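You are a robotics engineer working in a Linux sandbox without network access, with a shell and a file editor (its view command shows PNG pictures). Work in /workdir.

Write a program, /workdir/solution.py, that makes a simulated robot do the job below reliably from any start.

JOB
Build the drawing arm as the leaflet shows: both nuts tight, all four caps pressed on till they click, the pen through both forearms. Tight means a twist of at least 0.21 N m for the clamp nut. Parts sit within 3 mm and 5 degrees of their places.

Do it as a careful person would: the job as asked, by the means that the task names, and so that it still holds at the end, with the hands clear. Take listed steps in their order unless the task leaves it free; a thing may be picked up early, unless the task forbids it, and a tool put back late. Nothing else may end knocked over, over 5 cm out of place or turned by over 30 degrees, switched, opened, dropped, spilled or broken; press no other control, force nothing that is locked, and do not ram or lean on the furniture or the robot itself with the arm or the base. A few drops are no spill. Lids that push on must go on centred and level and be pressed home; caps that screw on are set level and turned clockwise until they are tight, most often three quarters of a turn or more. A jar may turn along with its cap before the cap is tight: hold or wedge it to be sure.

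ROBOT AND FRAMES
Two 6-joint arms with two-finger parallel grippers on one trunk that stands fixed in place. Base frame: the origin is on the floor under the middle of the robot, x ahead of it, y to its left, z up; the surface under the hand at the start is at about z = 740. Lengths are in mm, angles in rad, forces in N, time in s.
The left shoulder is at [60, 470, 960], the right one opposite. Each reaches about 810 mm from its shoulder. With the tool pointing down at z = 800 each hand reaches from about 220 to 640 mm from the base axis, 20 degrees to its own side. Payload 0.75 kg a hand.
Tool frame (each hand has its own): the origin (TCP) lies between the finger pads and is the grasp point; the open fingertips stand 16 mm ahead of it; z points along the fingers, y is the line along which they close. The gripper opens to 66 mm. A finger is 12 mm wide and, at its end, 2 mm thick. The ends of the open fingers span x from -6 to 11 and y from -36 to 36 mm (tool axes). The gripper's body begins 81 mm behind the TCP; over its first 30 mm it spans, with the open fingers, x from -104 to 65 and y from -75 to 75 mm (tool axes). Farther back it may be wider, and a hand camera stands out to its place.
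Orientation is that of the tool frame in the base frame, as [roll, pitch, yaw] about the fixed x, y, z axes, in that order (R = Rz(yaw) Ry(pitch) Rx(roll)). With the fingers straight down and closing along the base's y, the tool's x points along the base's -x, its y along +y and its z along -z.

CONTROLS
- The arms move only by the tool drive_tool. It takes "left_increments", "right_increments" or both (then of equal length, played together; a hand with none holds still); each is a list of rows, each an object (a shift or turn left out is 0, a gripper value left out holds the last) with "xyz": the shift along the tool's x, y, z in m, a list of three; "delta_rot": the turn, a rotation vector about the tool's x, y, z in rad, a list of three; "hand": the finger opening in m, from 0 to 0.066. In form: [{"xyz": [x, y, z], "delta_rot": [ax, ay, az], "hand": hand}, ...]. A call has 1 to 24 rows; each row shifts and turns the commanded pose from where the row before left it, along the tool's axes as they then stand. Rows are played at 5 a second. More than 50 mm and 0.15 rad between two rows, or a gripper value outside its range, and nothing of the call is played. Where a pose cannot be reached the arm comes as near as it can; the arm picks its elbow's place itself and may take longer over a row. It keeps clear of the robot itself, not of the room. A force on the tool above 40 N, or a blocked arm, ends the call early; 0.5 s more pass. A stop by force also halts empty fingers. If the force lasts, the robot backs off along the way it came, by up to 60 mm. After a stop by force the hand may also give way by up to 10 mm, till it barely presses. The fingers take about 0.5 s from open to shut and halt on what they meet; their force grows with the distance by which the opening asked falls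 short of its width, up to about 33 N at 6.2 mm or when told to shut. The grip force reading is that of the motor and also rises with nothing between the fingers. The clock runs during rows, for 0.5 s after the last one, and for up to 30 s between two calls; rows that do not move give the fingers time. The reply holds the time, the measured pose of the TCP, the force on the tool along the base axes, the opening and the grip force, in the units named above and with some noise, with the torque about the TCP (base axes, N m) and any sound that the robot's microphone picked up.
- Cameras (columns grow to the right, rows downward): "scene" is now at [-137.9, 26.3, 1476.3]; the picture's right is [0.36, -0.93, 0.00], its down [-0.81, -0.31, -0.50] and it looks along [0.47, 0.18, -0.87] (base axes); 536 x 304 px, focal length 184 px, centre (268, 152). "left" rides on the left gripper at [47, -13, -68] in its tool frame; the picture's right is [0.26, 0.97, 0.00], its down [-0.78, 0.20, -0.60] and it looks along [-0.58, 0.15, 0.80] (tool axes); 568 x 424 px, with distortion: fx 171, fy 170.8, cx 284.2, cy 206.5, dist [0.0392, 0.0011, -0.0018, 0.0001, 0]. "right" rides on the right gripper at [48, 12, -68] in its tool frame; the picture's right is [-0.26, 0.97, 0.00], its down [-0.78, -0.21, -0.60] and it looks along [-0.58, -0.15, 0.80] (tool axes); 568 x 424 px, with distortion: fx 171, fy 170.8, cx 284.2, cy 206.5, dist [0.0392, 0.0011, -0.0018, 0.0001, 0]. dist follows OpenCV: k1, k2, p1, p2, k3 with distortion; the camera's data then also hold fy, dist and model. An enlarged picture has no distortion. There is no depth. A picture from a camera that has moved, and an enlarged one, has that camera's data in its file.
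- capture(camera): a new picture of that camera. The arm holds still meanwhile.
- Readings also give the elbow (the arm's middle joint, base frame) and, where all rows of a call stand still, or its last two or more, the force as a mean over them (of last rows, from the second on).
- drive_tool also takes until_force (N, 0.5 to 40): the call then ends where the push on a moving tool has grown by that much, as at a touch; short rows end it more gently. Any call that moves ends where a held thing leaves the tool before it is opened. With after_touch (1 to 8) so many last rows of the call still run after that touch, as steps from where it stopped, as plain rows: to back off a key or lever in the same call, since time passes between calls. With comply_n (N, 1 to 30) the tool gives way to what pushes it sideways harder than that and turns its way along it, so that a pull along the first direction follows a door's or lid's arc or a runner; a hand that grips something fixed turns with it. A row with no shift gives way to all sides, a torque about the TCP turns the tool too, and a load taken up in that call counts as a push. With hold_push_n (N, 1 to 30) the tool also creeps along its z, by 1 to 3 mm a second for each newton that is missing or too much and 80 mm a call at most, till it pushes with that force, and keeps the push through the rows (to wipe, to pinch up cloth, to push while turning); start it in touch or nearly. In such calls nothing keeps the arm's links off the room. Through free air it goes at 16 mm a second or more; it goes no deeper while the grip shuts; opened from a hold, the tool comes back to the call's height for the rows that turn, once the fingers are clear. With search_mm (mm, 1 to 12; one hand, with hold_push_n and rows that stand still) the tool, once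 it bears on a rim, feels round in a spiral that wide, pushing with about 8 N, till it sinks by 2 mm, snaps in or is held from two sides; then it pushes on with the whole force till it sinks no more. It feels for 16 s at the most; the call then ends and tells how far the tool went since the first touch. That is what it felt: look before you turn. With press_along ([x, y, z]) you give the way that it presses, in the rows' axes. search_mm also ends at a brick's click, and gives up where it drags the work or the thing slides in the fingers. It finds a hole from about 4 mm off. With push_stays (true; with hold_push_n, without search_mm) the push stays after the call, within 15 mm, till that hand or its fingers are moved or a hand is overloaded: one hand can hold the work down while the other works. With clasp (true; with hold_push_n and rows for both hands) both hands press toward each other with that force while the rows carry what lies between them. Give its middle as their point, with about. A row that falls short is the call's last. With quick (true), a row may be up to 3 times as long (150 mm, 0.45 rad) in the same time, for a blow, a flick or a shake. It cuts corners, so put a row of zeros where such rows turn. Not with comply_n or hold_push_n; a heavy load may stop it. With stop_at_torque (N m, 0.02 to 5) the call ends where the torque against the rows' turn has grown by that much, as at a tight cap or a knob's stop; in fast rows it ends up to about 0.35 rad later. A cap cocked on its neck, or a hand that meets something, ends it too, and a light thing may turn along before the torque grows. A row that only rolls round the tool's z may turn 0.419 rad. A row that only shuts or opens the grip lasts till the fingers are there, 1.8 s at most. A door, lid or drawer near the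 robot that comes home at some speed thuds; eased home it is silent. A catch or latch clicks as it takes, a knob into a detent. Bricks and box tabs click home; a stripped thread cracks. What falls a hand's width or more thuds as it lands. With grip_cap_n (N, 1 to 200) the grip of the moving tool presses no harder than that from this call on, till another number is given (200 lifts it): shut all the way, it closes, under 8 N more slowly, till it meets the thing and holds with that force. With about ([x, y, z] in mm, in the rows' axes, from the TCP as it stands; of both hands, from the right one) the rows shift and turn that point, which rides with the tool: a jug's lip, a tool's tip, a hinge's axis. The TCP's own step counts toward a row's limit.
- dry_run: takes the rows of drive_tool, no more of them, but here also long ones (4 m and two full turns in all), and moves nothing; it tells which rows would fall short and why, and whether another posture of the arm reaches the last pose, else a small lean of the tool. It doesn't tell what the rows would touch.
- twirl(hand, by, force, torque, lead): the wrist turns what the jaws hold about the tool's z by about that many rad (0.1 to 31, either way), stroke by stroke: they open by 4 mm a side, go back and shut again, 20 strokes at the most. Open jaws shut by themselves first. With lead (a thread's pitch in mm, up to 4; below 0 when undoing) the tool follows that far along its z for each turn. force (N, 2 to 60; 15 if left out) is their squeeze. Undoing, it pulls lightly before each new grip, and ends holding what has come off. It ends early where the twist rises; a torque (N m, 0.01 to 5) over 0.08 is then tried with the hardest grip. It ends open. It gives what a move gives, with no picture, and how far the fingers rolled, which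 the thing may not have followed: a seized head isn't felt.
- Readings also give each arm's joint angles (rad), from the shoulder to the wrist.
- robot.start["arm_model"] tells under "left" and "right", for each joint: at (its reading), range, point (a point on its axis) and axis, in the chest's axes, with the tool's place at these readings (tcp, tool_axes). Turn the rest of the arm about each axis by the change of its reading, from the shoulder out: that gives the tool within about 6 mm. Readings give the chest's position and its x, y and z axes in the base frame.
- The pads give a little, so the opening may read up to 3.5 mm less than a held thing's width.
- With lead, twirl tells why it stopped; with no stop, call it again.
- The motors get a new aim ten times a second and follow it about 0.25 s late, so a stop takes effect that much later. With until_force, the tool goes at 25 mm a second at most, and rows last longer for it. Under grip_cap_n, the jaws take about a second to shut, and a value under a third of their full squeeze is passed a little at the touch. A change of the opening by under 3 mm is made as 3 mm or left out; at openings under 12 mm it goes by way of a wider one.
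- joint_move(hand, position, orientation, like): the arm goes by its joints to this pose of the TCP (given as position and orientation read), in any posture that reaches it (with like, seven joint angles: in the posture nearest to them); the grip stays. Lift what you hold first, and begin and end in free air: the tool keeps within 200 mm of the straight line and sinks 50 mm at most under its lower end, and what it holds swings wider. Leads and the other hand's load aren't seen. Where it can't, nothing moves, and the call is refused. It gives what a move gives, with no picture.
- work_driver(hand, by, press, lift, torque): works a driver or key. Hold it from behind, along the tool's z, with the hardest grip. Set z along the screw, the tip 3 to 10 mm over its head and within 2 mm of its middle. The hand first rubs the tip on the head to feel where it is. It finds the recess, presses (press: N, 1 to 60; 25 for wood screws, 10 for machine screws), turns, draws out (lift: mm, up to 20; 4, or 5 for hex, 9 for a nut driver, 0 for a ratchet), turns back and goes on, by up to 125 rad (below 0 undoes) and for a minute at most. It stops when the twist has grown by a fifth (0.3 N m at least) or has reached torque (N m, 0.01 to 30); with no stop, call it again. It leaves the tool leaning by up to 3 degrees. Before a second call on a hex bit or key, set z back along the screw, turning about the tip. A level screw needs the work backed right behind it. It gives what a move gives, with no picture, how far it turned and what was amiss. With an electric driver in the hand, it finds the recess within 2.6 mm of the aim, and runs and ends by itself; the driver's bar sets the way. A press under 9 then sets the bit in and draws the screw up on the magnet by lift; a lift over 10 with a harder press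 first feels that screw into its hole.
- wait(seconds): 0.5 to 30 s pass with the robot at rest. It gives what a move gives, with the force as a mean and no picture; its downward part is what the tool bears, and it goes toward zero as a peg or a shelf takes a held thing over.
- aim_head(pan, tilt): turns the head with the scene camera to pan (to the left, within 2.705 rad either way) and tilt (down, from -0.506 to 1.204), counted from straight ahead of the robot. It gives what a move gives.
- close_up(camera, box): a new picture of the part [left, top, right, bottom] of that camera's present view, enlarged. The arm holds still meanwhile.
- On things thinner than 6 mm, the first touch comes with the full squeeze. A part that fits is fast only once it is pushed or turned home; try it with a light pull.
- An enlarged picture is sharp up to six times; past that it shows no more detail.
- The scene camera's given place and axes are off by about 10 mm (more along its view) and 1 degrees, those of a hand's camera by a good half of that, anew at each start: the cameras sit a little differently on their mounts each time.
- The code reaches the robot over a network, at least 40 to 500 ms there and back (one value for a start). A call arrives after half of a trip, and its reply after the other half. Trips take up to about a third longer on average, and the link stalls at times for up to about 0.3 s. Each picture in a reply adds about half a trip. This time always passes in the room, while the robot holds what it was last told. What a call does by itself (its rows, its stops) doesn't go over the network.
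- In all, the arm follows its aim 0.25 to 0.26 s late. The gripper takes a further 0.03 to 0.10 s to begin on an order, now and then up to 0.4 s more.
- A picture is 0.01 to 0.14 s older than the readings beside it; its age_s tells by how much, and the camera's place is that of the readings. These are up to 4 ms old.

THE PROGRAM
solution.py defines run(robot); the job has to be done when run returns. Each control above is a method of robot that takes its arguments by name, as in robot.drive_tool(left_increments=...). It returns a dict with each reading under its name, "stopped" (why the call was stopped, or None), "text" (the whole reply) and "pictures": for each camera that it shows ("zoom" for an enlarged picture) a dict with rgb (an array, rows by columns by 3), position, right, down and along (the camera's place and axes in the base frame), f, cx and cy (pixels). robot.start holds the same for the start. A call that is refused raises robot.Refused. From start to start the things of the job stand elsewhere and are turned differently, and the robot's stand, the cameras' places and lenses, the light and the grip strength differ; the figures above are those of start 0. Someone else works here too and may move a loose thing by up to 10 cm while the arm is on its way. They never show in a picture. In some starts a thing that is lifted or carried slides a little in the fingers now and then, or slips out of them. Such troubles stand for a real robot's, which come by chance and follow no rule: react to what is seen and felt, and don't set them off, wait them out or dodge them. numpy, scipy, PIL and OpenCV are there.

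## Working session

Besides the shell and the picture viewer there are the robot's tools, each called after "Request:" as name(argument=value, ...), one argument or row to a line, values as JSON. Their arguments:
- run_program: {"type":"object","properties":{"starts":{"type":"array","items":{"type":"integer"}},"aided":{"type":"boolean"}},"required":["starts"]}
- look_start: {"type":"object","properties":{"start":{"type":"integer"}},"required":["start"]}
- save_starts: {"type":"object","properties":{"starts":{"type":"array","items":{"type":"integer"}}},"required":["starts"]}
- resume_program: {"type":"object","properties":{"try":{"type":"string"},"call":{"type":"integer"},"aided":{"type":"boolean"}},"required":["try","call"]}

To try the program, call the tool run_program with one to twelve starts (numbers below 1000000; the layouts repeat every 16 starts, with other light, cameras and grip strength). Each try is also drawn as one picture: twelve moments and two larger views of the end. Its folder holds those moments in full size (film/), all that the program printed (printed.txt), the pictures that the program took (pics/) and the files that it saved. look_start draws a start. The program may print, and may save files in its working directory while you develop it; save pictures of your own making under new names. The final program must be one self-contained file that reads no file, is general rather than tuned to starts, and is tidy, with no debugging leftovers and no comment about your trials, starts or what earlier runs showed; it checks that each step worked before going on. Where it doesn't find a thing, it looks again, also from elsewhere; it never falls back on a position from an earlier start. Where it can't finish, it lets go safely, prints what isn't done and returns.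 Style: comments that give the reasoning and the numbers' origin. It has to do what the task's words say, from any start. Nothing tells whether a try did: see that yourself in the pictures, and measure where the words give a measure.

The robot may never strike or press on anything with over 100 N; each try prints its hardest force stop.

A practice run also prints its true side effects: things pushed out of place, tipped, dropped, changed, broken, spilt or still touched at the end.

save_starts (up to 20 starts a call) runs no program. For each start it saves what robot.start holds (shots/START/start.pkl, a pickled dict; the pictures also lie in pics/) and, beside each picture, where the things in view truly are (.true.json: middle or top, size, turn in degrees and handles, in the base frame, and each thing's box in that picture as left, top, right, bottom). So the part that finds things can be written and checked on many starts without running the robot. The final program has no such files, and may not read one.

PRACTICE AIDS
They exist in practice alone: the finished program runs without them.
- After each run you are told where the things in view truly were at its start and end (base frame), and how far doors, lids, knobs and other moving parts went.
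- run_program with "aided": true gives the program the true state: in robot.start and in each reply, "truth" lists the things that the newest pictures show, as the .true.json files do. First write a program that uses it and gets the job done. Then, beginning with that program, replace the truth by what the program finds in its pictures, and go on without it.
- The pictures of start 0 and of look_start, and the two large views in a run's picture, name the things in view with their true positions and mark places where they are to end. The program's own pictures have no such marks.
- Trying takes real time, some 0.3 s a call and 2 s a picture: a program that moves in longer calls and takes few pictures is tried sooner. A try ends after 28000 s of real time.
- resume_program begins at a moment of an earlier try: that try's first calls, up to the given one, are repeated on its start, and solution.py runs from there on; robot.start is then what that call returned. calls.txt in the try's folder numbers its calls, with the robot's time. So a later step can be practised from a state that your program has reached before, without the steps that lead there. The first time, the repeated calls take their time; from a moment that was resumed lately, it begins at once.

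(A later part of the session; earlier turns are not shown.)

```bash
cd /workdir && cat src/d_arm.py
```

```text
# ----------------------------------------------------------------------------------------------
# The arms.
# ----------------------------------------------------------------------------------------------

DOWN = frame(axes=np.diag([-1.0, 1.0, -1.0]))  # fingers down, closing along y, camera on the robot's side
STRETCH = 585.0  # most from shoulder to wrist; fully stretched (606) friction reads as a 40 N load
TURNING = [0, 1, 3, 4, 5, 6]  # the third of the seven listed joints is a dummy


class Trouble(Exception):
    """A step did not work out."""


class Chain:
    """An arm's six joints (waist, shoulder, elbow, roll, pitch, twist), from the robot's arm model."""

    def __init__(self, model, chest):
        self.home = np.array(model['at'])[TURNING]
        self.range = np.array(model['range'])[TURNING]
        self.points = at(chest, np.array(model['point'])[TURNING])
        self.axes = unit(np.array(model['axis'])[TURNING] @ chest[:3, :3].T)
        self.tool = chest @ frame(model['tcp'], Rotation.from_matrix(np.array(model['tool_axes']).T).as_matrix())
        self.shoulder, elbow, wrist = self.points[[1, 2, 4]]
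        self.upper, self.lower = elbow - self.shoulder, wrist - elbow
        self.wrist_in_tool = at(inv(self.tool), wrist)
        self.clockwise = np.sign(self.axes[5] @ self.tool[:3, 2])  # the two arms count their last joint oppositely

    def forward(self, angles):
        """The tool's pose, and how its place and turn (base axes) change with each joint."""
        pose, points, axes = np.eye(4), [], []
        for point, axis, angle in zip(self.points, self.axes, angles - self.home):
            points.append(at(pose, point))
            axes.append(pose[:3, :3] @ axis)
            spin = turn(axis * angle)[:3, :3]
            pose = pose @ frame(point - spin @ point, spin)
        pose = pose @ self.tool
        return pose, np.hstack([np.cross(axes, pose[:3, 3] - points), axes]).T

    def stretch(self, pose):
        return np.linalg.norm(self.to_wrist(pose), axis=-1)

    def to_wrist(self, pose):
        return pose[..., :3, :3] @ self.wrist_in_tool + pose[..., :3, 3] - self.shoulder

    def inverse(self, pose):
        """The joint angles for a pose. The model's axes meet only nearly; a second pass takes out what that leaves."""
        angles = self.rough_inverse(pose)
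        return angles + wrap(angles - self.rough_inverse(self.forward(angles)[0]))

    def rough_inverse(self, pose):
        """Closed form, also for a stack of poses, with the elbow up.

        The wrist bends down, as at the start, unless that rolls the forearm right over.
        """
        axes, way, a, b = self.axes, self.to_wrist(pose), norm(self.upper), norm(self.lower)
        waist = angle_about(axes[0], self.upper + self.lower, way)
        bend = angle_about(axes[2], self.upper, self.lower)
        elbow = np.sign(bend) * np.arccos(np.clip(((way * way).sum(-1) - a * a - b * b) / (2 * a * b), -1, 1)) - bend
        change = [waist, angle_about(axes[1], self.upper + rotated(axes[2], elbow, self.lower), rotated(axes[0], -waist, way)), elbow]
        # Each joint in turn is undone on the tool's z and x; the wrist's joints make up what is left.
        ends = np.array([pose[..., :3, 2], pose[..., :3, 0]])
        for k, axis in enumerate(axes[:5]):
            if k >= 3:
                change.append(angle_about(axis, self.tool[:3, 2], ends[0]))
            ends = rotated(axis, -change[k], ends)
        angles = wrap(self.home + np.stack(change + [angle_about(axes[5], self.tool[:3, 0], ends[1])], -1))
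        return np.where(np.abs(angles[..., 3:4]) < 1.85, angles, wrap(angles * [1, 1, 1, 1, -1, 1] + [0, 0, 0, np.pi, 0, np.pi]))


class Link:
    """The robot, its newest reply, and what its microphone has heard."""

    def __init__(self, robot):
        self.robot, self.reply = robot, robot.start
        self.calls, self.sounds = 0, []

    def call(self, name, **arguments):
        self.calls += 1
        try:
            reply = getattr(self.robot, name)(**arguments)
        except self.robot.Refused as refusal:
            raise Trouble(f'{name} was refused: {refusal}')
        self.reply = {**self.reply, **reply}
        if reply.get('heard'):
            self.sounds.append(str(reply['heard']))
        return reply

    def count(self, sound):
        return sum(heard.count(sound) for heard in self.sounds)


class Arm:
    """One arm, steered in true poses: it allows for its readings' errors and for its joints' friction."""

    # Joint stiffness (N mm / rad), from how far each joint lags its aim when the tool presses.
    STIFFNESS = np.array([80, 260, 240, 25, 100, 15]) * 1e3
    # A joint comes to rest SAG beyond its aim, less FRICTION in the sense that it was turning (rad).
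    SAG = np.array([0, 16.5, 6, 0, 0, 0]) * 1e-3
    FRICTION = np.array([3, 19.5, 6, 2, 3, 3]) * 1e-3

    def __init__(self, link, side):
        self.link, self.side, self.sign = link, side, 1 if side == 'left' else -1
        start = link.robot.start
        self.chain = Chain(start['arm_model'][side], frame(start['chest position'], np.array(start['chest axes']).T))
        self.lens = start['pictures'][side]
        self.given_mount = inv(self.read()) @ camera_pose(self.lens)
        # What the calibration finds: where the arm's foot and camera sit, and each joint's zero.
        self.foot, self.mount, self.zero = np.eye(4), self.given_mount, np.zeros(6)
        self.aim, self.synced = self.read(), 0  # the commanded pose, and the call at which it was last set outright
        self.bias, self.sense = np.zeros(6), np.zeros(6)  # each joint's learnt extra sag, and how it last turned
        self.idle_pushes = [2.3]  # what the push reads on the way down through free air
        self.gain = 1.0  # for the camera's colours
        self.load = None  # (part, its pose in the tool's frame) while the hand holds something
        self.gripped = None  # the opening on that part

    def read(self):
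        reply = self.link.reply
        return frame(reply[self.side + '_position'], Rotation.from_euler('xyz', reply[self.side + '_orientation']).as_matrix())

    @property
    def angles(self):
        return self.chain.inverse(self.read())

    @property
    def wrist(self):
        return self.angles[5] * self.chain.clockwise

    @property
    def opening(self):
        return self.link.reply[self.side + '_opening']

    @property
    def pose(self):
        return self.pose_at(self.angles)

    @property
    def offset(self):
        """How far the shoulder truly is from where the robot believes it."""
        return at(self.foot, self.chain.shoulder) - self.chain.shoulder

    @property
    def push(self):
        """The downward force that the shoulder's torque tells of; the other joints' friction does not show in it."""
        reply, lever = self.link.reply, self.chain.forward(self.angles)[1][:, 1]
        return float((lever[:3] @ reply[self.side + '_contact_force'] + lever[3:] @ reply[self.side + '_moment'] * 1000) / lever[2])

    @property
    def torque(self):
        """The twist against a clockwise roll, with the joint's own friction (about 0.05 N m)."""
        return float(-np.array(self.link.reply[self.side + '_moment']) @ self.read()[:3, 2])

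    def pose_at(self, angles):
        return self.foot @ self.chain.forward(angles + self.zero)[0]

    def angles_for(self, pose):
        return self.chain.inverse(inv(self.foot) @ pose) - self.zero

    def strain(self, pose, bend=1):
        """How near a pose is to the arm's limits: 0 at ease, 1 at a limit, more beyond. bend: -1 with the wrist bent up."""
        pose = frame(-self.offset) @ pose
        angles = self.chain.rough_inverse(pose)
        room = np.minimum(angles - self.chain.range[:, 0], self.chain.range[:, 1] - angles).min(-1)
        # A straight wrist, or a forearm rolled far over, makes small moves of the tool large ones of the joints.
        return np.max([(self.chain.stretch(pose) - STRETCH) / 60 + 1, 1.3 - room / 0.35,
                       1.5 - bend * angles[..., 4] / 0.6, np.abs(angles[..., 3]) / 0.6 - 1.5], 0).clip(0)

    def miss(self, pose, point):
        """The shift that would take a point of the tool to where it is in a pose, and the turn about the vertical."""
        return np.r_[at(pose, point) - at(self.pose, point), gap(self.pose, pose)[5]]

    def play(self, aims, opening=None, wait=0, **options):
        """Sends aims (as read) to the robot, one a row, with more rows between them where they lie far apart.

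        The fingers start at once; the arm waits for them for so many rows.
        """
        rows, last = [{} for _ in range(wait)], self.aim
        for aim in aims:
            way = gap(last, aim)
            count = int(max(norm(way[:3]) / 48, norm(way[3:]) / 0.145)) + 1
            for pose in [moved(last, way * (k + 1) / count) for k in range(count)]:
                step = twist(inv(last) @ pose)
                rows.append({'xyz': (step[:3] / 1000).tolist(), 'delta_rot': step[3:].tolist()})
                last = pose
        if opening is not None:
            rows[0]['hand'] = float(np.clip(opening, 0, 66)) / 1000
        self.send(rows, last, **options)

    def send(self, rows, last, **options):
        for first in range(0, len(rows), 24):
            reply = self.link.call('drive_tool', **{self.side + '_increments': rows[first:first + 24]}, **options)
            if reply['stopped'] or 'short by' in reply['text']:
                self.aim = self.read()  # either way the robot has changed its aim
                self.sync(self.angles)
                raise Trouble(f'the {self.side} arm was stopped: {reply["stopped"] or "it fell short"}')
        self.aim = last
        if self.gripped and abs(self.opening - self.gripped) > 2.4:
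            raise Trouble(f'the {self.load[0].kind.name} has slipped')

    def aim_for(self, angles, sense):
        """The joints' aims that bring them to rest at these angles, each arriving in the given sense."""
        # The shoulder's friction grows with the weight's lever; its figures hold for a lever of 500 mm.
        scale = np.array([1, np.clip(abs(self.chain.forward(angles)[1][2, 1]) / 500, 0.6, 1.15), 1, 1, 1, 1])
        return angles - self.bias - scale * (self.SAG - sense * self.FRICTION)

    def follow(self, path, rest=1, learn=0.0, **options):
        """Runs through joint angles, aiming each joint past its goal by as much as its friction holds it back."""
        aims, last, self.sense = [], self.angles, np.zeros(6)
        for angles in path:
            moves = np.abs(angles - last) > 4e-4
            self.sense, last = np.where(moves, np.sign(angles - last), self.sense), np.where(moves, angles, last)
            aims.append(self.chain.forward(self.aim_for(angles, self.sense))[0])
        self.play(aims + aims[-1:] * rest, **options)
        if learn:
            # Near full reach a hair's breadth at the tool is a large turn of the elbow; that teaches nothing.
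            lever = self.chain.forward(path[-1])[1] * np.repeat([1, 400], 3)[:, None]
            miss = np.linalg.solve(lever.T @ lever + 40 ** 2 * np.eye(6), lever.T @ lever @ (self.angles - path[-1]))
            self.bias = np.clip(self.bias + learn * np.clip(miss, -0.012, 0.012), -0.03, 0.03)

    def nudge(self, changes, rest=0, **options):
        """Changes the joints' present aims, which keeps whatever allowance for friction they already hold."""
        aim = self.chain.inverse(self.aim)
        aims = [self.chain.forward(aim + change)[0] for change in changes]
        self.play(aims + aims[-1:] * rest, **options)

    def by_wrist(self, point, axes=np.eye(3)):
        """The matrix of joint turns that move a point of the tool along two axes, and turn it about the third.

        Fine moves are the wrist's: turning the shoulder or the elbow back takes a centimetre of friction first.
        """
        pose, jacobian = self.chain.forward(self.angles)
        lever = axes.T @ (jacobian[:3, 3:] + np.cross(jacobian[3:, 3:].T, pose[:3, :3] @ point).T)
        spin = axes[:, 2] @ jacobian[3:, 3:]
        return np.vstack([np.zeros((3, 3)), np.linalg.pinv(np.vstack([lever[:2], 100 * spin]), 0.05) * [1, 1, 100]])

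    def creep(self, changes):
        """A nudge that takes up the friction of the wrist's joints where they turn back."""
        before, self.sense = self.sense, np.where(np.abs(changes[-1]) > 1e-3, np.sign(changes[-1]), self.sense)
        self.nudge(changes + (self.sense - before) * self.FRICTION * [0, 0, 0, 1, 1, 1], rest=1)

    def sink(self, depth, point=PAD, aside=np.zeros(4), step=2.0):
        """Goes on straight down after a drop_in, while the wrist makes up for a miss."""
        pose = self.pose
        changes = np.array(self.line(pose, shift(z=-depth) @ pose, step)) - self.angles_for(pose)
        self.creep(changes + np.outer(np.linspace(0, 1, len(changes) + 1)[1:], self.by_wrist(point) @ aside[[0, 1, 3]]))

    def point_at(self, pose):
        """Swings the hand about the wrist until its pads are in line with those of a pose."""
        for _ in range(4):
            miss = self.miss(pose, PAD)[:3] @ pose[:3, :3]
            say('pointing', miss)
            if norm(miss[:2]) < 0.9:
                break
            self.creep(np.outer([0.5, 1], self.by_wrist(PAD, pose[:3, :3]) @ [*0.8 * miss[:2], 0]))

    def descend(self, pose, point=PAD):
        """Sinks to a pose in up to three goes, each of which puts right what the last has missed."""
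        for share in (0.7, 1, 1):
            miss = self.miss(pose, point)
            if miss[2] < -1.2 or norm(miss[:2]) > 1.2:
                self.sink(max(-miss[2], 0) * share, point, 0.7 * miss, step=4)
        if self.miss(pose, point)[2] < -4:
            raise Trouble(f'something is under the {self.side} hand')

    def rub(self, point, centre, size, yaw):
        """Rubs a point of the tool about, keeping up its push: quickly to and fro in the direction in which the
        wrist is stiff, and slowly across that, where only a part that already slides will follow."""
        outward = unit((self.pose[:3, 3] - self.chain.shoulder)[:2])
        across = np.array([-outward[1], outward[0]])
        phases = np.arange(1, 23) / 22 * 2 * np.pi
        ways = [[*(centre + size * (math.sin(4 * phase) * outward + math.sin(phase) * across)), yaw * math.sin(5 * phase)] for phase in phases]
        self.nudge(ways @ self.by_wrist(point).T, rest=2)

    def winding(self, force, point):
        """How far the joints' aims must lead for a point of the tool to push down with a force."""
        pose, jacobian = self.chain.forward(self.angles)
        return jacobian.T @ np.r_[-force * Z, cross(pose[:3, :3] @ point, -force * Z)] / self.STIFFNESS

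    def line(self, a, b, step):
        way = gap(a, b)
        count = int(max(norm(way[:3]), norm(way[3:]) * 250) / step) + 1
        return [self.angles_for(moved(a, way * (k + 1) / count)) for k in range(count)]

    def glide(self, pose, step=12.0, **options):
        """A straight move, at so many mm a row."""
        self.follow(self.line(self.pose, pose, step), **options)

    def drop_in(self, pose, learn):
        """Comes down onto a pose so that every joint arrives turning the way that a further descent turns it."""
        angles = self.angles_for(pose)
        back = self.angles_for(shift(z=6) @ pose) - angles
        back = np.where(back < -2e-3, -1, 1) * np.maximum(np.abs(back), [0.004, 0.008, 0.008, 0.006, 0.006, 0.006])
        self.follow([angles + share * back for share in (1.3, 1.3, 1, 0.6, 0.25, 0)], learn=learn)

    def settle(self, pose, tolerance, point=PAD):
        """Drops in until a point of the tool is that near its goal sideways; the arm's scatter is about 0.5 mm."""
        for count, learn in enumerate((0.8, 0.7, 0.5, 0.5, 0.5)):
            self.drop_in(pose, learn)
            miss = self.miss(pose, point)
            if max(norm(miss[:2]), abs(miss[2]) / 2.2, 60 * norm(gap(self.pose, pose)[3:])) < tolerance * (1 + 0.25 * count):
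                break
            if count >= 2 and miss[2] < -6:
                raise Trouble(f'something is under the {self.side} hand')
        self.idle_pushes.append(self.push)
        say('settled', count + 1, miss[:3], 'push', self.push, 'bias', self.bias * 1000 / [1, 1, 1, 57.3, 57.3, 57.3])

    def grip(self, opening, rows=3, **options):
        """Moves the fingers alone."""
        self.gripped = None
        self.play([self.aim] * rows, opening, **options)

    def roll(self, angle, step=0.41):
        """Turns the last joint alone, clockwise as seen from behind the hand."""
        count = int(abs(angle) / step) + 1
        self.send([{'delta_rot': [0, 0, angle / count]}] * count + [{}], self.aim @ turn(Z * angle))

    def wind(self, angle, step, torque):
        """Rolls until the twist has grown by a torque (N m). Returns why it stopped, if it did, and how far it got."""
        before, count = self.wrist, int(angle / step) + 1
        rows = [{'delta_rot': [0, 0, angle / count]}] * count
        stopped = self.link.call('drive_tool', **{self.side + '_increments': rows}, stop_at_torque=torque)['stopped']
        say('wound', self.wrist - before, self.torque, self.opening, str(stopped)[:40])
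        if stopped:
            self.sync(self.angles)
        else:
            self.aim = self.aim @ turn(Z * angle)
        return stopped, self.wrist - before

    def arc(self, first, last):
        """A way by the joints, at a brisk pace."""
        count = int((np.abs(last - first) / [0.07, 0.07, 0.09, 0.14, 0.14, 0.14]).max()) + 1
        return [first + (last - first) * (k + 1) / count for k in range(count)]

    def swing_to(self, angles, **options):
        self.follow(self.arc(self.angles, angles), **options)

    def raised(self, pose, height):
        """A pose taken up to a height, and drawn in toward the shoulder as far as that needs."""
        pose = shift(z=max(height - pose[2, 3], 0)) @ pose
        inward = unit((self.chain.shoulder - at(pose, self.chain.wrist_in_tool)) * [1, 1, 0])
        while self.chain.stretch(frame(-self.offset) @ pose) > STRETCH + 3:
            pose = frame(2 * inward) @ pose
        return pose

    def sync(self, angles):
        """Sets the joints' aims by an absolute order. Steps alone let the robot's aim drift from the one kept here."""
        aim = self.chain.forward(angles)[0]
        self.link.call('joint_move', hand=self.side, position=aim[:3, 3].tolist(),
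                       orientation=Rotation.from_matrix(aim[:3, :3]).as_euler('xyz').tolist(),
                       like=np.insert(angles, 2, 0).tolist())
        self.aim, self.synced = aim, self.link.calls

    def look(self, points, margin=0.0):
        """An enlarged picture from the hand's camera that takes in these points, with its true pose."""
        box = zoom_box(self.lens, at(inv(self.pose @ self.mount), points), margin)
        view = View(self.link.call('close_up', camera=self.side, box=box)['pictures']['zoom'], self.gain)
        view.angles = self.chain.inverse(view.pose @ inv(self.given_mount))
        tool = self.pose_at(view.angles)
        view.pose, view.tool = tool @ self.mount, tool
        # Round a part the opening reads about 1.2 mm short.
        view.blockers = [(fingers_shape(round(self.opening + (1.2 if self.load else 0))), tool, 0.0)]
        return view


def zoom_box(lens, points, margin):
    """The part of a camera's picture that holds these points (camera frame) with a margin (mm) round them."""
    size = np.array(lens['rgb'].shape[1::-1])
    depth = np.maximum(points[:, 2:], 20)
    ray = points[:, :2] / depth
    pixel = ray * (1 + lens.get('dist', [0])[0] * (ray ** 2).sum(1, keepdims=True)) * lens['f'] + [lens['cx'], lens['cy']]
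    low = (pixel - margin * lens['f'] / depth).min(0).clip(0, size)
    high = (pixel + margin * lens['f'] / depth).max(0).clip(0, size)
    half = size * np.clip(((high - low) / size).max(), 1 / 6, 1) / 2  # past six times a picture gains nothing
    middle = np.clip((low + high) / 2, half, size - half)
    return [int(v) for v in np.r_[middle - half, middle + half]]
```

```bash
cd /workdir && cat src/f_world.py
```

```text
# ----------------------------------------------------------------------------------------------
# The world: where everything is believed to be, and how parts are found in pictures.
# ----------------------------------------------------------------------------------------------

class Part:
    def __init__(self, kind, pose):
        self.kind, self.shape, self.pose = kind, kind.shape, pose
        self.seated = False

    @property
    def middle(self):
        return at(self.pose, self.kind.middle)


class World:
    def __init__(self, base):
        self.base = self.mat = self.leaflet = base
        self.parts = []
        self.stands = {}  # for each kind that is kept on a stand, its pose there
        self.failed = []  # poses of a hand at which something went wrong
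        self.refuted = []  # (kind, place) where a closer look found no such part

    def loose(self):
        return [part for part in self.parts if not part.seated]

    def akin(self, part):
        """The other parts that have a part's paint."""
        return [other for other in self.parts if other is not part and other.kind.paints[0] == part.kind.paints[0]]

    def riders(self):
        """The parts on the base, as things that hide it."""
        return [(part.shape, part.pose, 1.0) for part in self.parts if part.seated]

    def move_base(self, pose):
        for part in self.parts:
            if part.seated:
                part.pose = pose @ inv(self.base) @ part.pose
        self.base = pose

    def level(self, points, margin=0.0):
        """The height of the table, the mat, the base's plate or the slate on it under each point."""
        x, y, _ = at(inv(self.mat), points).T
        (x0, y0, _), (x1, y1, _) = MAT_SHAPE.corners.min(0) - margin, MAT_SHAPE.corners.max(0) + margin
        heights = np.where((x > x0) & (x < x1) & (y > y0) & (y < y1), MAT, TABLE)
        decks = [(self.base, (117.5, 100), 10)] + [(part.pose, (55, 28), 16) for part in self.parts if part.seated and part.kind is SLATE]
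        for pose, half, height in decks:
            heights = np.where((np.abs(at(inv(pose), points)[..., :2]) < np.array(half) + margin).all(-1), MAT + height, heights)
        return heights

    def in_bounds(self, point):
        """Whether a point is on the table, and before or beside the leaflet, whose drawings have the parts' colours."""
        x, y, _ = at(inv(self.mat), point)
        return -265 < x < (195 if abs(at(inv(self.leaflet), point)[1]) < 230 else 260) and -640 < y < 560

    def oddness(self, kind, pose):
        """What to take off the likeness of an unusual pose: not upright, sunk in the mat or the part's stand, or in the air."""
        corners = at(pose, kind.shape.corners)
        odd = 0.04 * (tilt_of(pose) > 0.5) + 0.08 * ((np.minimum(self.level(corners, -4), MAT) - corners[:, 2]).max() > 6)
        if kind in self.stands:
            stand = self.stands[kind]
            if tilt_of(pose) < 0.1 and abs(pose[2, 3] - stand[2, 3]) < 3.5:
                odd += 0.08 * (norm(at(pose, kind.middle) - at(stand, kind.middle)) > (6 if kind is PEN else kind.radius / 2))
            else:
                odd += 0.08 * kind.stand[1].holds(at(inv(stand) @ pose, kind.shape.edges[:, :3]), -0.5)
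        return odd

    def solids(self, *without):
        return ([(BASE, self.base)] + [(kind.stand[1], pose) for kind, pose in self.stands.items()]
                + [(part.shape, part.pose) for part in self.parts if part not in without])

    def blockers(self, point, *without):
        """What may hide things near a point."""
        return [(shape, pose, -0.3) for shape, pose in self.solids(*without)
                if np.linalg.norm(at(pose, shape.corners)[:, :2] - point[:2], axis=1).min() < 120]


def mat_gain(view, base):
    """What brings this camera's colours to the standard ones, from the mat on both sides of the base."""
    pixel = view.project(at(base, [(x, k * y, 0) for x in range(-150, 151, 15) for y in (112, 125) for k in (1, -1)]))
    pixel = pixel[view.inside(pixel)]
    return MAT_COLOUR / view.sample(pixel[None])[0]


def find_leaflet(view, mat):
    """How far along the mat's far edge the leaflet stands: in the middle of the drawings of the base on it."""
    places = np.arange(-400, 400, 2.0)
    points = at(mat, [[(218 + 0.3 * z, y, z) for y in places] for z in range(20, 190, 2)])
    places = places[view.sample(view.project(points), view.painted(PRINTED_TEAL)).sum(0) > 3]
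    return mat @ shift(y=(places.min() + places.max()) / 2 if len(places) else 0)


def likeness(view, kind, pose, blockers):
    """How well a pose explains a picture, up to 1: edges where they should be, and the paint inside them only."""
    _, pixel, normal, outline = edge_samples(view, kind.shape, pose, blockers)
    scale = view.f / max(at(inv(view.pose) @ pose, kind.middle)[2], 20)
    aside = max(2.0, scale) * normal
    for shape, shape_pose, _ in [(kind.shape, pose, 0), *view.blockers]:
        outline &= ~view.shows(pixel + aside, shape, shape_pose)
    if outline.sum() < 10:
        return 0.0
    place, strength = edge_candidates(view, pixel, normal, 4)
    edges = np.average(((strength > 0.05) & (np.abs(place) < max(1.0, 0.3 * scale))).any(1), weights=1 + outline)
    mask = view.painted(*kind.paints).astype(np.float32)
    inner, outer = (view.sample((pixel + k * aside)[None, outline], mask).mean() for k in (-1, 1))
    score = 0.6 * edges + 0.25 * inner + 0.15 * (1 - outer)
    # A cap's two ends have the same outline. The hole must show at the one, and the dome be smooth at the other.
    facing = unit(at(inv(pose), view.pose[:3, 3]))[2]
    if kind.shape.mouths and abs(facing) > 0.45:
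        _, pixel, normal, _ = edge_samples(view, kind.shape.mouths[int(facing > 0)], pose, blockers)
        if len(pixel) > 8:
            place, strength = edge_candidates(view, pixel, normal, int(scale) + 2)
            share = ((strength > 0.15) & (np.abs(place) < 0.5 + 0.7 * scale)).any(1).mean()
            score -= 0.4 * max(share - 0.35 if facing > 0 else 0.6 - share, 0)
    for paint, points in kind.marks:
        points, eye = np.array(points, float), view.pose[:3, 3]
        shown = ~kind.shape.hides(points, at(inv(pose), eye), -6) & view.inside(view.project(at(pose, points)))
        for other, other_pose, margin in [*view.blockers, *blockers]:
            shown &= ~other.hides(at(inv(other_pose) @ pose, points), at(inv(other_pose), eye), margin)
        if shown.any():
            share = view.sample(view.project(at(pose, points[None, shown])), view.painted(paint).astype(np.float32)).mean()
            score -= max(0.2 - share, 0)
    return float(score)


def refine(views, kind, pose, blockers, lift=1.0, lean=0.01, reaches=(8, 4, 3)):
    """Fits a part that rests; lift (mm) and lean (rad) are the doubts of its height and its tilt."""
    pivot = frame(at(pose, kind.middle))
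    offset = inv(pivot) @ pose
    pivot, _, _ = fit([(view, kind.shape, offset, blockers) for view in views], pivot, (8, 8, lift, lean, lean, 0.2), reaches)
    return pivot @ offset


Patch = collections.namedtuple('Patch', 'pixel point sample')  # its middle, the point of the part there, some of its pixels


def patches(view, world, kind):
    """The patches of a kind's paint that could be one of its parts by their size."""
    found = []
    for paint, points in kind.marks or [(kind.paints[0], [kind.middle])]:
        point, masks = np.mean(points, 0), [view.painted(paint)]
        middle = view.on_level(view.size / 2, MAT)
        depth = np.clip(at(inv(view.pose), middle)[2], 100, 900)
        scale, highest = view.f / depth, view.f / max(depth - 80, 60)  # px a mm on the mat, and on top of what is built
        if paint in (WHITE, GREY):
            # The table is nearly white too: keep what is brighter than its surroundings.
            value = view.hsv[..., 2]
            masks.append(masks[0] & (value > 1.08 * cv2.blur(value, (int(2.6 * kind.radius * scale),) * 2)))
        least = 15 if len(kind.marks) > 1 else 3 * kind.radius  # mm2
        for mask in masks:
            mask = cv2.morphologyEx(mask, cv2.MORPH_OPEN, np.ones((max(3, int(1.5 * scale) | 1),) * 2))
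            _, labels, stats, pixels = cv2.connectedComponentsWithStats(mask)
            for label, ((_, _, width, height, area), pixel) in list(enumerate(zip(stats, pixels)))[1:]:
                if (area > least * scale ** 2 and max(width, height) < 3 * kind.radius * highest
                        and world.in_bounds(view.on_level(pixel, MAT + max(point[2], 5)))
                        and all(norm(pixel - other.pixel) > 4 * scale for other in found)):
                    found.append(Patch(pixel, point, np.argwhere(labels == label)[::area // 150 + 1, ::-1]))
    return found


def guesses(view, world, kind, pixel, point):
    """Every way that a part may lie with that point behind a pixel. At first the long parts are on their stands."""
    poses, shelved = [], kind.stand and not world.parts
    for rest in kind.rests[:1] if shelved else kind.rests:
        upright = abs(rest[2, 2]) > 0.99
        height = at(kind.lying(rest, 0, 0, 0, 0), point)[2]
        levels = {float(world.level(view.on_level(pixel, level + height))) for level in (TABLE, MAT, MAT + 10)}
        if kind.stand and rest is UPRIGHT:
            on_stand = MAT + kind.stand[0] + kind.shape.corners[:, 2].min()
            levels = {on_stand} if shelved else levels | {on_stand}
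        for level, yaw in itertools.product(levels, np.arange(0, 2 * np.pi / (kind.fold if upright else 1), np.pi / 12)):
            pose = kind.lying(rest, 0, 0, level, yaw)
            poses.append(frame(view.on_level(pixel, level + height) - at(pose, point)) @ pose)
    # A part that lies over the mat's edge leans down toward the table.
    spot, compass = view.on_level(pixel, MAT + 10), np.array([X, Y, -X, -Y]) @ world.mat[:3, :3].T
    slope = np.minimum(world.level(spot + kind.radius * compass), MAT) @ compass
    if norm(slope) > 1 and not shelved:
        lean = turn(0.28 * cross(unit(slope), Z))
        poses += [frame(at(pose, point)) @ lean @ frame(-at(pose, point)) @ pose for pose in poses]
    return poses


def propped(view, terrain, kind, pixel, point):
    """How a part may lie on or against other things with that point behind a pixel: tilted until it is lowest."""
    body = kind.shape.edges[::len(kind.shape.edges) // 70, :3] - point
    spots = view.on_level(pixel, np.arange(TABLE, MAT + 110, 1.5)[:, None])

    def dropped(axes, near):
        """Where along the line of sight it meets the ground, nearest to a given place: (its middle's height, place, axes)."""
        points = (spots[:, None] + body @ axes.T).reshape(-1, 3)
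        free = (points[:, 2] > terrain.under(points, 0) - 0.8).reshape(len(spots), -1).all(1)
        stops = np.r_[np.flatnonzero(free[1:] & ~free[:-1]) + 1, len(spots) - 1 if not free[-1] else free.argmax()]
        place = stops[np.abs(stops - near).argmin()]
        return spots[place, 2] + axes[2] @ (kind.middle - point), place, axes

    poses = []
    for rest in kind.rests:
        for yaw in np.arange(0, 2 * np.pi / (kind.fold if abs(rest[2, 2]) > 0.99 else 1), np.pi / 12):
            for found in {found[1]: found for found in (dropped((turn(Z * yaw) @ rest)[:3, :3], near) for near in (0, len(spots)))}.values():
                poses.append(frame(spots[found[1]] - found[2] @ point, found[2]))
                for step in (0.4, 0.2, 0.1, 0.05):
                    tilts = [step * np.array([x, y, 0]) for x in (0, -1, 1) for y in (0, -1, 1)]
                    found = min((dropped(turn(tilt)[:3, :3] @ found[2], found[1]) for tilt in tilts), key=score_of)
                poses.append(frame(spots[found[1]] - found[2] @ point, found[2]))
    return poses


def explained(view, world, patch, part, without):
    """The share of a patch in which a part would show, and nothing else stands before it."""
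    eye, rays = view.pose[:3, 3], view.rays(patch.sample)
    shown = part.shape.hides(at(inv(part.pose), eye + 3000 * rays), at(inv(part.pose), eye), 1.0)
    near = eye + rays * at(inv(view.pose) @ part.pose, part.shape.corners)[:, 2].min()
    for shape, pose, _ in world.blockers(part.middle, part, *without):
        shown &= ~shape.hides(at(inv(pose), near), at(inv(pose), eye), -1.5)
    return shown.mean()


def identify(view, world, kind, patch, without=()):
    """The likeliest pose of a part that shows as a patch: (likeness, pose)."""
    def judged(score, pose):
        return score - 0.6 * max(0.85 - explained(view, world, patch, Part(kind, pose), without), 0), pose

    found = [judged(*recognise(view, world, kind, guesses(view, world, kind, *patch[:2]), without))]
    if found[0][0] < 0.85 and world.parts:  # it may have fallen onto something
        poses = propped(view, Terrain(world, *without), kind, *patch[:2])
        blockers = world.blockers(at(poses[0], kind.middle), *without)
        slid = sorted((judged(*slide(view, kind.shape, pose, 5 + 0.3 * kind.radius, blockers)) for pose in poses), key=score_of)
        for _, pose in slid[-10:]:
            pose = loosely(view, kind, pose, blockers)
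            found.append(judged(likeness(view, kind, pose, blockers) - world.oddness(kind, pose) - 0.04, pose))
    return max(found, key=score_of)


def loosely(view, kind, pose, blockers):
    """Fits a part that may lean by any angle."""
    for _ in range(2):
        pose = refine([view], kind, slide(view, kind.shape, pose, 0.2 * kind.radius, blockers)[1], blockers, 3, 0.2, (16, 12, 8, 4, 3))
    return pose


def claimed(view, world, patch, parts):
    """Whether a patch shows one of these parts."""
    return any(explained(view, world, patch, part, ()) > 0.7 for part in parts)


def recognise(view, world, kind, poses, without=()):
    """The best of some guesses at a part's pose, fitted to a picture: (likeness, pose)."""
    blockers = world.blockers(at(poses[0], kind.middle), *without)
    slid = [slide(view, kind.shape, pose, 5 + 0.3 * kind.radius, blockers) for pose in poses]
    found, tried = [], []
    for _, pose in sorted(slid, key=score_of, reverse=True):
        # The best two guesses for each way of lying and each height are worth a fit.
        if sum(norm(pose[2] / [1, 1, 1, 40] - other) < 0.1 for other in tried) < 2:
            tried.append(pose[2] / [1, 1, 1, 40])
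            pose = refine([view], kind, pose, blockers)
            found.append((likeness(view, kind, pose, blockers) - world.oddness(kind, pose), pose))
    score, pose = max(found, key=score_of)
    if 0.3 < score < 0.8 or score > 0.5 and np.ptp(world.level(at(pose, kind.shape.corners), 4)) > 0:  # over an edge, perhaps
        pose = loosely(view, kind, pose, blockers)
        found.append((likeness(view, kind, pose, blockers) - world.oddness(kind, pose) - 0.04, pose))
    return max(found, key=score_of)


def find_parts(view, world):
    """The loose parts in a picture of the whole mat, as many of each kind as are still to be built in."""
    seated, parts = [part for part in world.parts if part.seated], []

    def rank(found):
        return found[0] - 0.2 * sum(kind is found[1].kind and norm(place - found[1].middle) < 10 for kind, place in world.refuted)

    # Most parts have stayed where they were, and what was known of those is kept.
    known = []
    for part in world.loose():
        score, pose = recognise(view, world, part.kind, [part.pose], [part])
        if norm(at(pose, part.kind.middle) - part.middle) < 5:
            known.append((score + 0.08, part))
    sure = [found[1] for found in known if rank(found) > 0.85]
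    # The kinds with a plain paint of their own come first, so that their patches need not be tried for the others.
    for kind in (UPPER_ARM, FOOTED, PLAIN, ELBOW_CAP, SHAFT_CAP, PEN, NUT, SLATE, BAR, SERVO, RING):
        wanted = kind.count - sum(part.kind is kind for part in seated)
        found = [(score, part) for score, part in known if part.kind is kind]
        if sum(part.kind is kind for part in sure) < wanted:
            unsure = [part for part in world.loose() if part not in sure]
            fits = [identify(view, world, kind, patch, unsure)
                    for patch in patches(view, world, kind) if not claimed(view, world, patch, seated + parts + sure)]
            found += [(score, Part(kind, pose)) for score, pose in fits]
        for score, part in sorted(found, key=rank, reverse=True):
            least = 0.7 if kind in (NUT, SHAFT_CAP) else 0.55  # the servos' band and the pen share their paints
            twin = any(view.shows(view.project([part.middle]), other.shape, other.pose)[0] or norm(other.middle - part.middle) < 8
                       for other in parts if other.kind is kind or part not in sure)
            if wanted and rank((score, part)) > least and not twin:
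                parts.append(part)
                wanted -= 1
    return parts
```

```bash
cd /workdir && cat src/g_plan.py
```

```text
# ----------------------------------------------------------------------------------------------
# Planning. The hand comes straight down on everything, so a map of heights tells where it fits.
# ----------------------------------------------------------------------------------------------

MOST_LEAN = rad(53)   # of the hand from the vertical
STACK = 44.5          # an upper arm, the two layers on its pin and a cap that is not yet home
STAND_OFF = 32.0      # how far back from a pinch the level hand comes down
PINCH_HEIGHT = 950.0  # where the wrist changes from bent down to bent up


class Terrain:
    """The height of what stands on the table, in cells of 1 mm."""

    CORNER = np.array([100.0, -800.0])

    def __init__(self, world, *without):
        self.heights, self.grown, self.stances = np.full((1500, 760), TABLE, np.float32), {}, {}
        self.failed = world.failed
        pieces = [at(pose, piece) for shape, pose in [(MAT_SHAPE, world.mat), (LEAFLET, world.leaflet)] + world.solids(*without)
                  for piece in shape.pieces]
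        for part in world.loose():
            if part.kind in STAND_DEPTH and part not in without and tilt_of(part.pose) < 0.2:  # a touch tips it off its stand
                pieces += [(at(part.pose, piece)[:, None] + 6 * np.array([X, Y, -X, -Y])).reshape(-1, 3) for piece in part.shape.pieces]
        for piece in sorted(pieces, key=lambda piece: piece[:, 2].max()):
            outline = cv2.convexHull(np.round((piece[:, :2] - self.CORNER) * 8).astype(np.int32))
            cv2.fillConvexPoly(self.heights, outline, float(piece[:, 2].max()), shift=3)

    def under(self, points, margin):
        """The greatest height within a margin of each point."""
        if margin not in self.grown:
            side = round(0.414 * margin)  # a square and a diamond add up to an octagon
            self.grown[margin] = cv2.dilate(cv2.dilate(self.heights, np.ones((2 * side + 1,) * 2)),
                                            cv2.getStructuringElement(cv2.MORPH_CROSS, (3, 3)), iterations=margin - side)
        u, v = np.clip(np.round(points[:, :2] - self.CORNER).astype(int), 0, [759, 1499]).T
        return self.grown[margin][v, u]

    def room(self, points, margin):
        return float((points[:, 2] - self.under(points, margin)).min())

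    def misgivings(self, tool, width, opening):
        """The cost of a narrow place for the fingers, and of a pose like one that has failed before."""
        narrow = [self.room(at(tool, finger_points(round(span))), margin) < 0 for span, margin in ((width, 5), (opening, 5), (width, 3))]
        narrow.append(self.room(at(tool, PALM_POINTS), 18) < 0)
        return 0.3 * sum(narrow) + sum(norm(gap(tool, other) / [25, 25, 25, 0.4, 0.4, 0.4]) < 1 for other in self.failed)

    def opening_for(self, tool, width):
        """The widest useful opening with which the hand fits round something here, or None."""
        if self.room(at(tool, PALM_POINTS), 7) > 4 and self.room(at(tool, finger_points(round(width))), 1) > 0.9:
            for spare in (16, 11, 7):
                opening = min(round(width + spare), 66)
                if self.room(at(tool, finger_points(opening)), 2) > 0.9:
                    return opening
        return None


@functools.lru_cache(None)
def finger_points(opening):
    """Points on the fingers, and round the carriages at their roots, which reach 30 mm farther out."""
    roots = [(x, side * (opening / 2 + y), z) for x in (-20, -7, 6, 19, 31) for y in (20, 30) for z in (-50, -65, -80) for side in (1, -1)]
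    return np.vstack([fingers_shape(opening).edges[:, :3], roots])


Grasp = collections.namedtuple('Grasp', 'tool middle width cost')  # tool and middle in the part's frame
Stance = collections.namedtuple('Stance', 'cost tool opening pose')  # the hand's pose, and the part's with it
Move = collections.namedtuple('Move', 'cost arm grasp take put stopover', defaults=[None])  # stopover: how it then lies


@functools.lru_cache(None)
def grasps_of(kind):
    """Every way to hold a part: at each of its grips, from all round the line of closing, more or less deep."""
    found, points = [], kind.shape.edges[:, :3]
    for (middle, line, width, cost), angle, back in itertools.product(kind.grips, np.arange(72) * np.pi / 36, (0, 1.6, 3.2)):
        approach = turn(line * angle)[:3, :3] @ -Z
        for closing in (line, -line):
            axes = np.array([cross(closing, approach), closing, approach]).T
            tool = frame(middle - axes @ (PAD + [0, 0, back]), axes)
            local = at(inv(tool), points)
            if not fingers_shape(round(width + 1.4)).holds(local, 0) and not PALM.holds(local, 4):
                askew = 4 * abs(wrap(angle)) * (kind is NUT)  # a nut goes onto its stud best from an upright hand
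                found.append(Grasp(tool, np.array(middle, float), width, cost + 0.12 * back + askew))
    return found


def near_trunk(tool):
    """Whether the robot would hold the hand back from its own body; the bounds are from dry runs."""
    x, z = (tool[..., k, :3] @ PALM.corners.T + tool[..., k, 3:] for k in (0, 2))
    return (x < np.interp(z, (838, 880), (210, 176))).any(-1)


def stance_cost(arm, tools):
    """How awkward a pose of the hand is, or each of a stack of them: infinity where it is out of reach."""
    costs = np.full(tools.shape[:-2], np.inf)
    near = ((-tools[..., 2, 2] > math.cos(MOST_LEAN)) & (np.abs(tools[..., 2, 1]) < 0.3)
            & (arm.chain.stretch(tools) < STRETCH + 20))
    tools = tools[near]
    strain, lean = arm.strain(tools), np.arccos(np.minimum(-tools[:, 2, 2], 1))
    # The camera measures best across its line of sight, so that line should be steep.
    slant = np.arccos(np.minimum(-tools[:, 2, :3] @ unit(PAD - arm.mount[:3, 3]), 1))
    cost = (0.7 * strain ** 2 + 0.8 * strain ** 4 + 20 * (strain - 1).clip(0) + 0.7 * lean ** 2
            + (slant - 0.5).clip(0) ** 2 + 2 * np.abs(tools[:, 2, 1]))
    costs[near] = np.where((strain < 1.15) & ~near_trunk(tools), cost, np.inf)
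    return costs[()]


class Stances:
    """For each arm and grasp, the ways to hold a part that is in one of some poses."""

    def __init__(self, arms, terrain, kind, poses):
        self.terrain, self.grasps, self.found = terrain, grasps_of(kind), {}
        self.poses = np.array([pose @ alike for pose in poses for alike in kind.alike])
        tools = self.poses @ np.array([grasp.tool for grasp in self.grasps])[:, None]
        self.costs = np.array([stance_cost(arm, tools) for arm in arms])

    def best(self, index):
        """The cheapest stance at which the hand fits, or None; room to open wide is worth something."""
        if index not in self.found:
            grasp, best = self.grasps[index[1]], None
            for cost, pose in sorted(zip(self.costs[index], self.poses), key=score_of):
                if cost >= (best.cost if best else np.inf):
                    break
                tool = pose @ grasp.tool
                opening = self.terrain.opening_for(tool, grasp.width)
                if opening:
                    cost += 0.04 * (min(grasp.width + 16, 66) - opening) + self.terrain.misgivings(tool, grasp.width, opening)
                    if not best or cost < best.cost:
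                        best = Stance(cost, tool, opening, pose)
            self.found[index] = best
        return self.found[index]


def plan_move(arms, terrain, kind, starts, goals, limit=np.inf):
    """The cheapest way for one hand to carry a part from one of these poses to one of those, or None."""
    def stances(poses):
        key = np.array(poses).tobytes()
        if key not in terrain.stances:
            terrain.stances[key] = Stances(arms, terrain, kind, poses)
        return terrain.stances[key]

    takes, puts, best = stances(starts), stances(goals), None
    least = takes.costs.min(2) + puts.costs.min(2) + [grasp.cost for grasp in takes.grasps]
    for index in zip(*np.unravel_index(np.argsort(least, axis=None), least.shape)):
        if least[index] >= limit:
            break
        grasp, take = takes.grasps[index[1]], takes.best(index)
        put = take and puts.best(index)
        if put and grasp.cost + take.cost + put.cost < limit:
            limit = grasp.cost + take.cost + put.cost
            best = Move(limit, arms[index[0]], grasp, take, put)
    return best


def plan_carry(arms, terrain, part, goals, limit=np.inf):
    """A move for a part as it lies. At the arm's full reach a long part is taken askew; it rolls square in the grip."""
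    move = plan_move(arms, terrain, part.kind, [part.pose], goals, limit)
    if move is None and part.kind.fold < 24 and limit == np.inf:
        axis = frame([0, 0, part.kind.grips[0][0][2]])
        rolled = [part.pose @ axis @ turn(X * roll) @ inv(axis) for roll in (-0.22, -0.16, -0.1, 0.1, 0.16, 0.22)]
        move = plan_move(arms, terrain, part.kind, rolled, goals)
    return move


def free_spots(arms, world, terrain, part, keep_out, reach):
    """Level places with so many mm of room all round, the handiest for both arms first."""
    grid = np.array([(x, y, 0.0) for x in range(265, 600, 15) for y in range(-405, 406, 15)])
    grid[:, 2] = world.level(grid)
    rim = [world.level(grid + reach * turn(Z * k * np.pi / 4)[:3, 0]) == grid[:, 2] for k in range(8)]
    safe = [world.in_bounds(spot - 50 * X) for spot in grid]  # well back from the table's edge
    grid = grid[np.all(rim, 0) & safe & (grid[:, 2] <= MAT + 10) & (terrain.under(grid, reach) < grid[:, 2] + 1) & ~keep_out(grid, reach)]
    far = np.max([np.linalg.norm(grid - arm.chain.shoulder, axis=1) for arm in arms], 0)
    spots = []
    for spot in grid[np.argsort(far + 0.3 * np.linalg.norm(grid - part.middle, axis=1))]:
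        if all(norm(spot - other) > 50 for other in spots):
            spots.append(spot)
    return spots[:12]


def nowhere(points, margin):
    return np.zeros(len(points), bool)


def plan_stopover(arms, world, part, seats, keep_out=nowhere):
    """A move that puts a part down more upright, or where a hand can take it on to its seat: (cost of both, move)."""
    kind, terrain, best = part.kind, Terrain(world, part), (np.inf, None)
    # The slate lies handy for both arms, but a white ring would not show on it.
    spots = [[*other.middle[:2], MAT + 16] for other in world.parts if other.seated and other.kind is SLATE and kind is not RING]
    spots += free_spots(arms, world, terrain, part, keep_out, min(int(kind.radius) + 16, 34))

    def lies_free(pose):
        points = at(pose, kind.shape.edges[::3, :3])
        level = world.level(points, 4)
        return np.ptp(np.r_[level, world.level(points, -4)]) == 0 and terrain.under(points, 8).max() < level[0] + 1 and not keep_out(points, 8).any()

    def places(rest):
        """For each spot, the poses in which the part may lie there in this way, and those to let it go in.

        A small part that is being turned over is let go 0.2 rad short of it and falls the rest, which spares the hand some lean.
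        """
        axis = cross(part.pose[2, :3], rest[2, :3])
        short = rest @ turn(0.2 * unit(axis)) if norm(axis) > 0.8 and not kind.stand else rest
        yaws = np.arange(0, 2 * np.pi / (kind.fold if abs(short[2, 2]) > 0.99 else 1), np.pi / 6)
        if kind in STAND_DEPTH and rest is UPRIGHT:
            return [[(world.stands[kind] @ turn(Z * yaw),) * 2 for yaw in yaws if abs(wrap(yaw)) < 0.6]] if kind in world.stands else []
        pairs = [[(kind.lying(rest, *spot, yaw), kind.lying(short, *spot, yaw)) for yaw in yaws] for spot in spots
                 if rest is not OVER or norm(spot - part.middle) > 40]
        return list(filter(None, ([pair for pair in choices if lies_free(pair[0])] for choices in pairs)))

    def onward(pose):
        """The cost of the rest of the way: to the seat, or at least to an upright stopover."""
        move = seats and plan_move(arms, terrain, kind, [pose], seats)
        if move or abs(pose[2, 2]) > 0.9:
            return move.cost if move else 8.0
        move = plan_move(arms, terrain, kind, [pose], [pose for pose, _ in sum(upright[:2], [])][::3])
        return move.cost + 3 if move else 12.0

    # One grip turns a part by a quarter turn at most, and only where the hand has room to lean both ways.
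    # So a part that is upside down, or lies awkwardly, goes onto its side, or to a handier place, first.
    upright = places(UPRIGHT)
    for rest in sorted(kind.rests, key=tilt_of):
        for count, pairs in enumerate(upright if rest is UPRIGHT else places(rest)):
            if count >= 2 and best[0] < 3.5 or count >= 5 and (best[0] < 4.5 or not seats) or count >= 9:
                break
            for pose, goal in pairs:
                move = plan_carry(arms, terrain, part, [goal], best[0])
                if move:
                    best = min(best, (move.cost + onward(pose), move._replace(stopover=pose)), key=score_of)
        if best[1]:
            break
    return best


def plan_pinch(arms, world, upper):
    """An arm and a nearly level pose of its hand, with one finger under an upper arm's end and the other over the cap there.

    The hand dips just enough for its body to clear the mat. The lower finger then meets the end's near rim and the
    upper one the dome's far side, and the line between the two is square to the pads.
    """
    stack = [part for part in world.parts if norm((part.pose[:3, 3] - at(upper.pose, UPPER * X))[:2]) < 8 and part.seated]
    whole, beneath, choices = Terrain(world), Terrain(world, upper, *stack), []
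    for heading, dip, side in itertools.product(rad(np.arange(-60, 61, 15)), rad(np.arange(15, 32, 4)), (1, -1)):
        outward, _, up = (turn(Z * heading) @ turn(-Y * dip))[:3, :3].T
        rim = UPPER * X + 9 * turn(Z * heading)[:3, 0]
        middle = rim + up * (up @ (UPPER * X + STACK * Z - rim) / 2 + 0.5)  # an upper arm lifts more freely than it sinks
        tool = upper.pose @ frame(middle, np.array([cross(outward, side * up), side * up, -outward]).T) @ frame(-PAD) @ shift(z=8)
        ready = tool @ shift(z=-STAND_OFF)
        room = min(min(terrain.room(at(pose, PALM_POINTS), 10), terrain.room(at(pose, finger_points(66)), 4))
                   for terrain, pose in ((beneath, tool), (whole, ready)))
        if room > 8 and not near_trunk(shift(x=-15) @ ready):
            for arm in arms:
                strain = max(arm.strain(pose, -1) for pose in (tool, ready, shift(z=PINCH_HEIGHT - ready[2, 3]) @ ready))
                choices.append((strain + 2 * dip + 0.5 * abs(heading) + whole.misgivings(ready, 66, 66) + 9 * (strain > 1), arm, tool))
    if not choices or min(choices, key=score_of)[0] > 9:
        raise Trouble('no hand gets round the elbow')
    return min(choices, key=score_of)[1:]
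```

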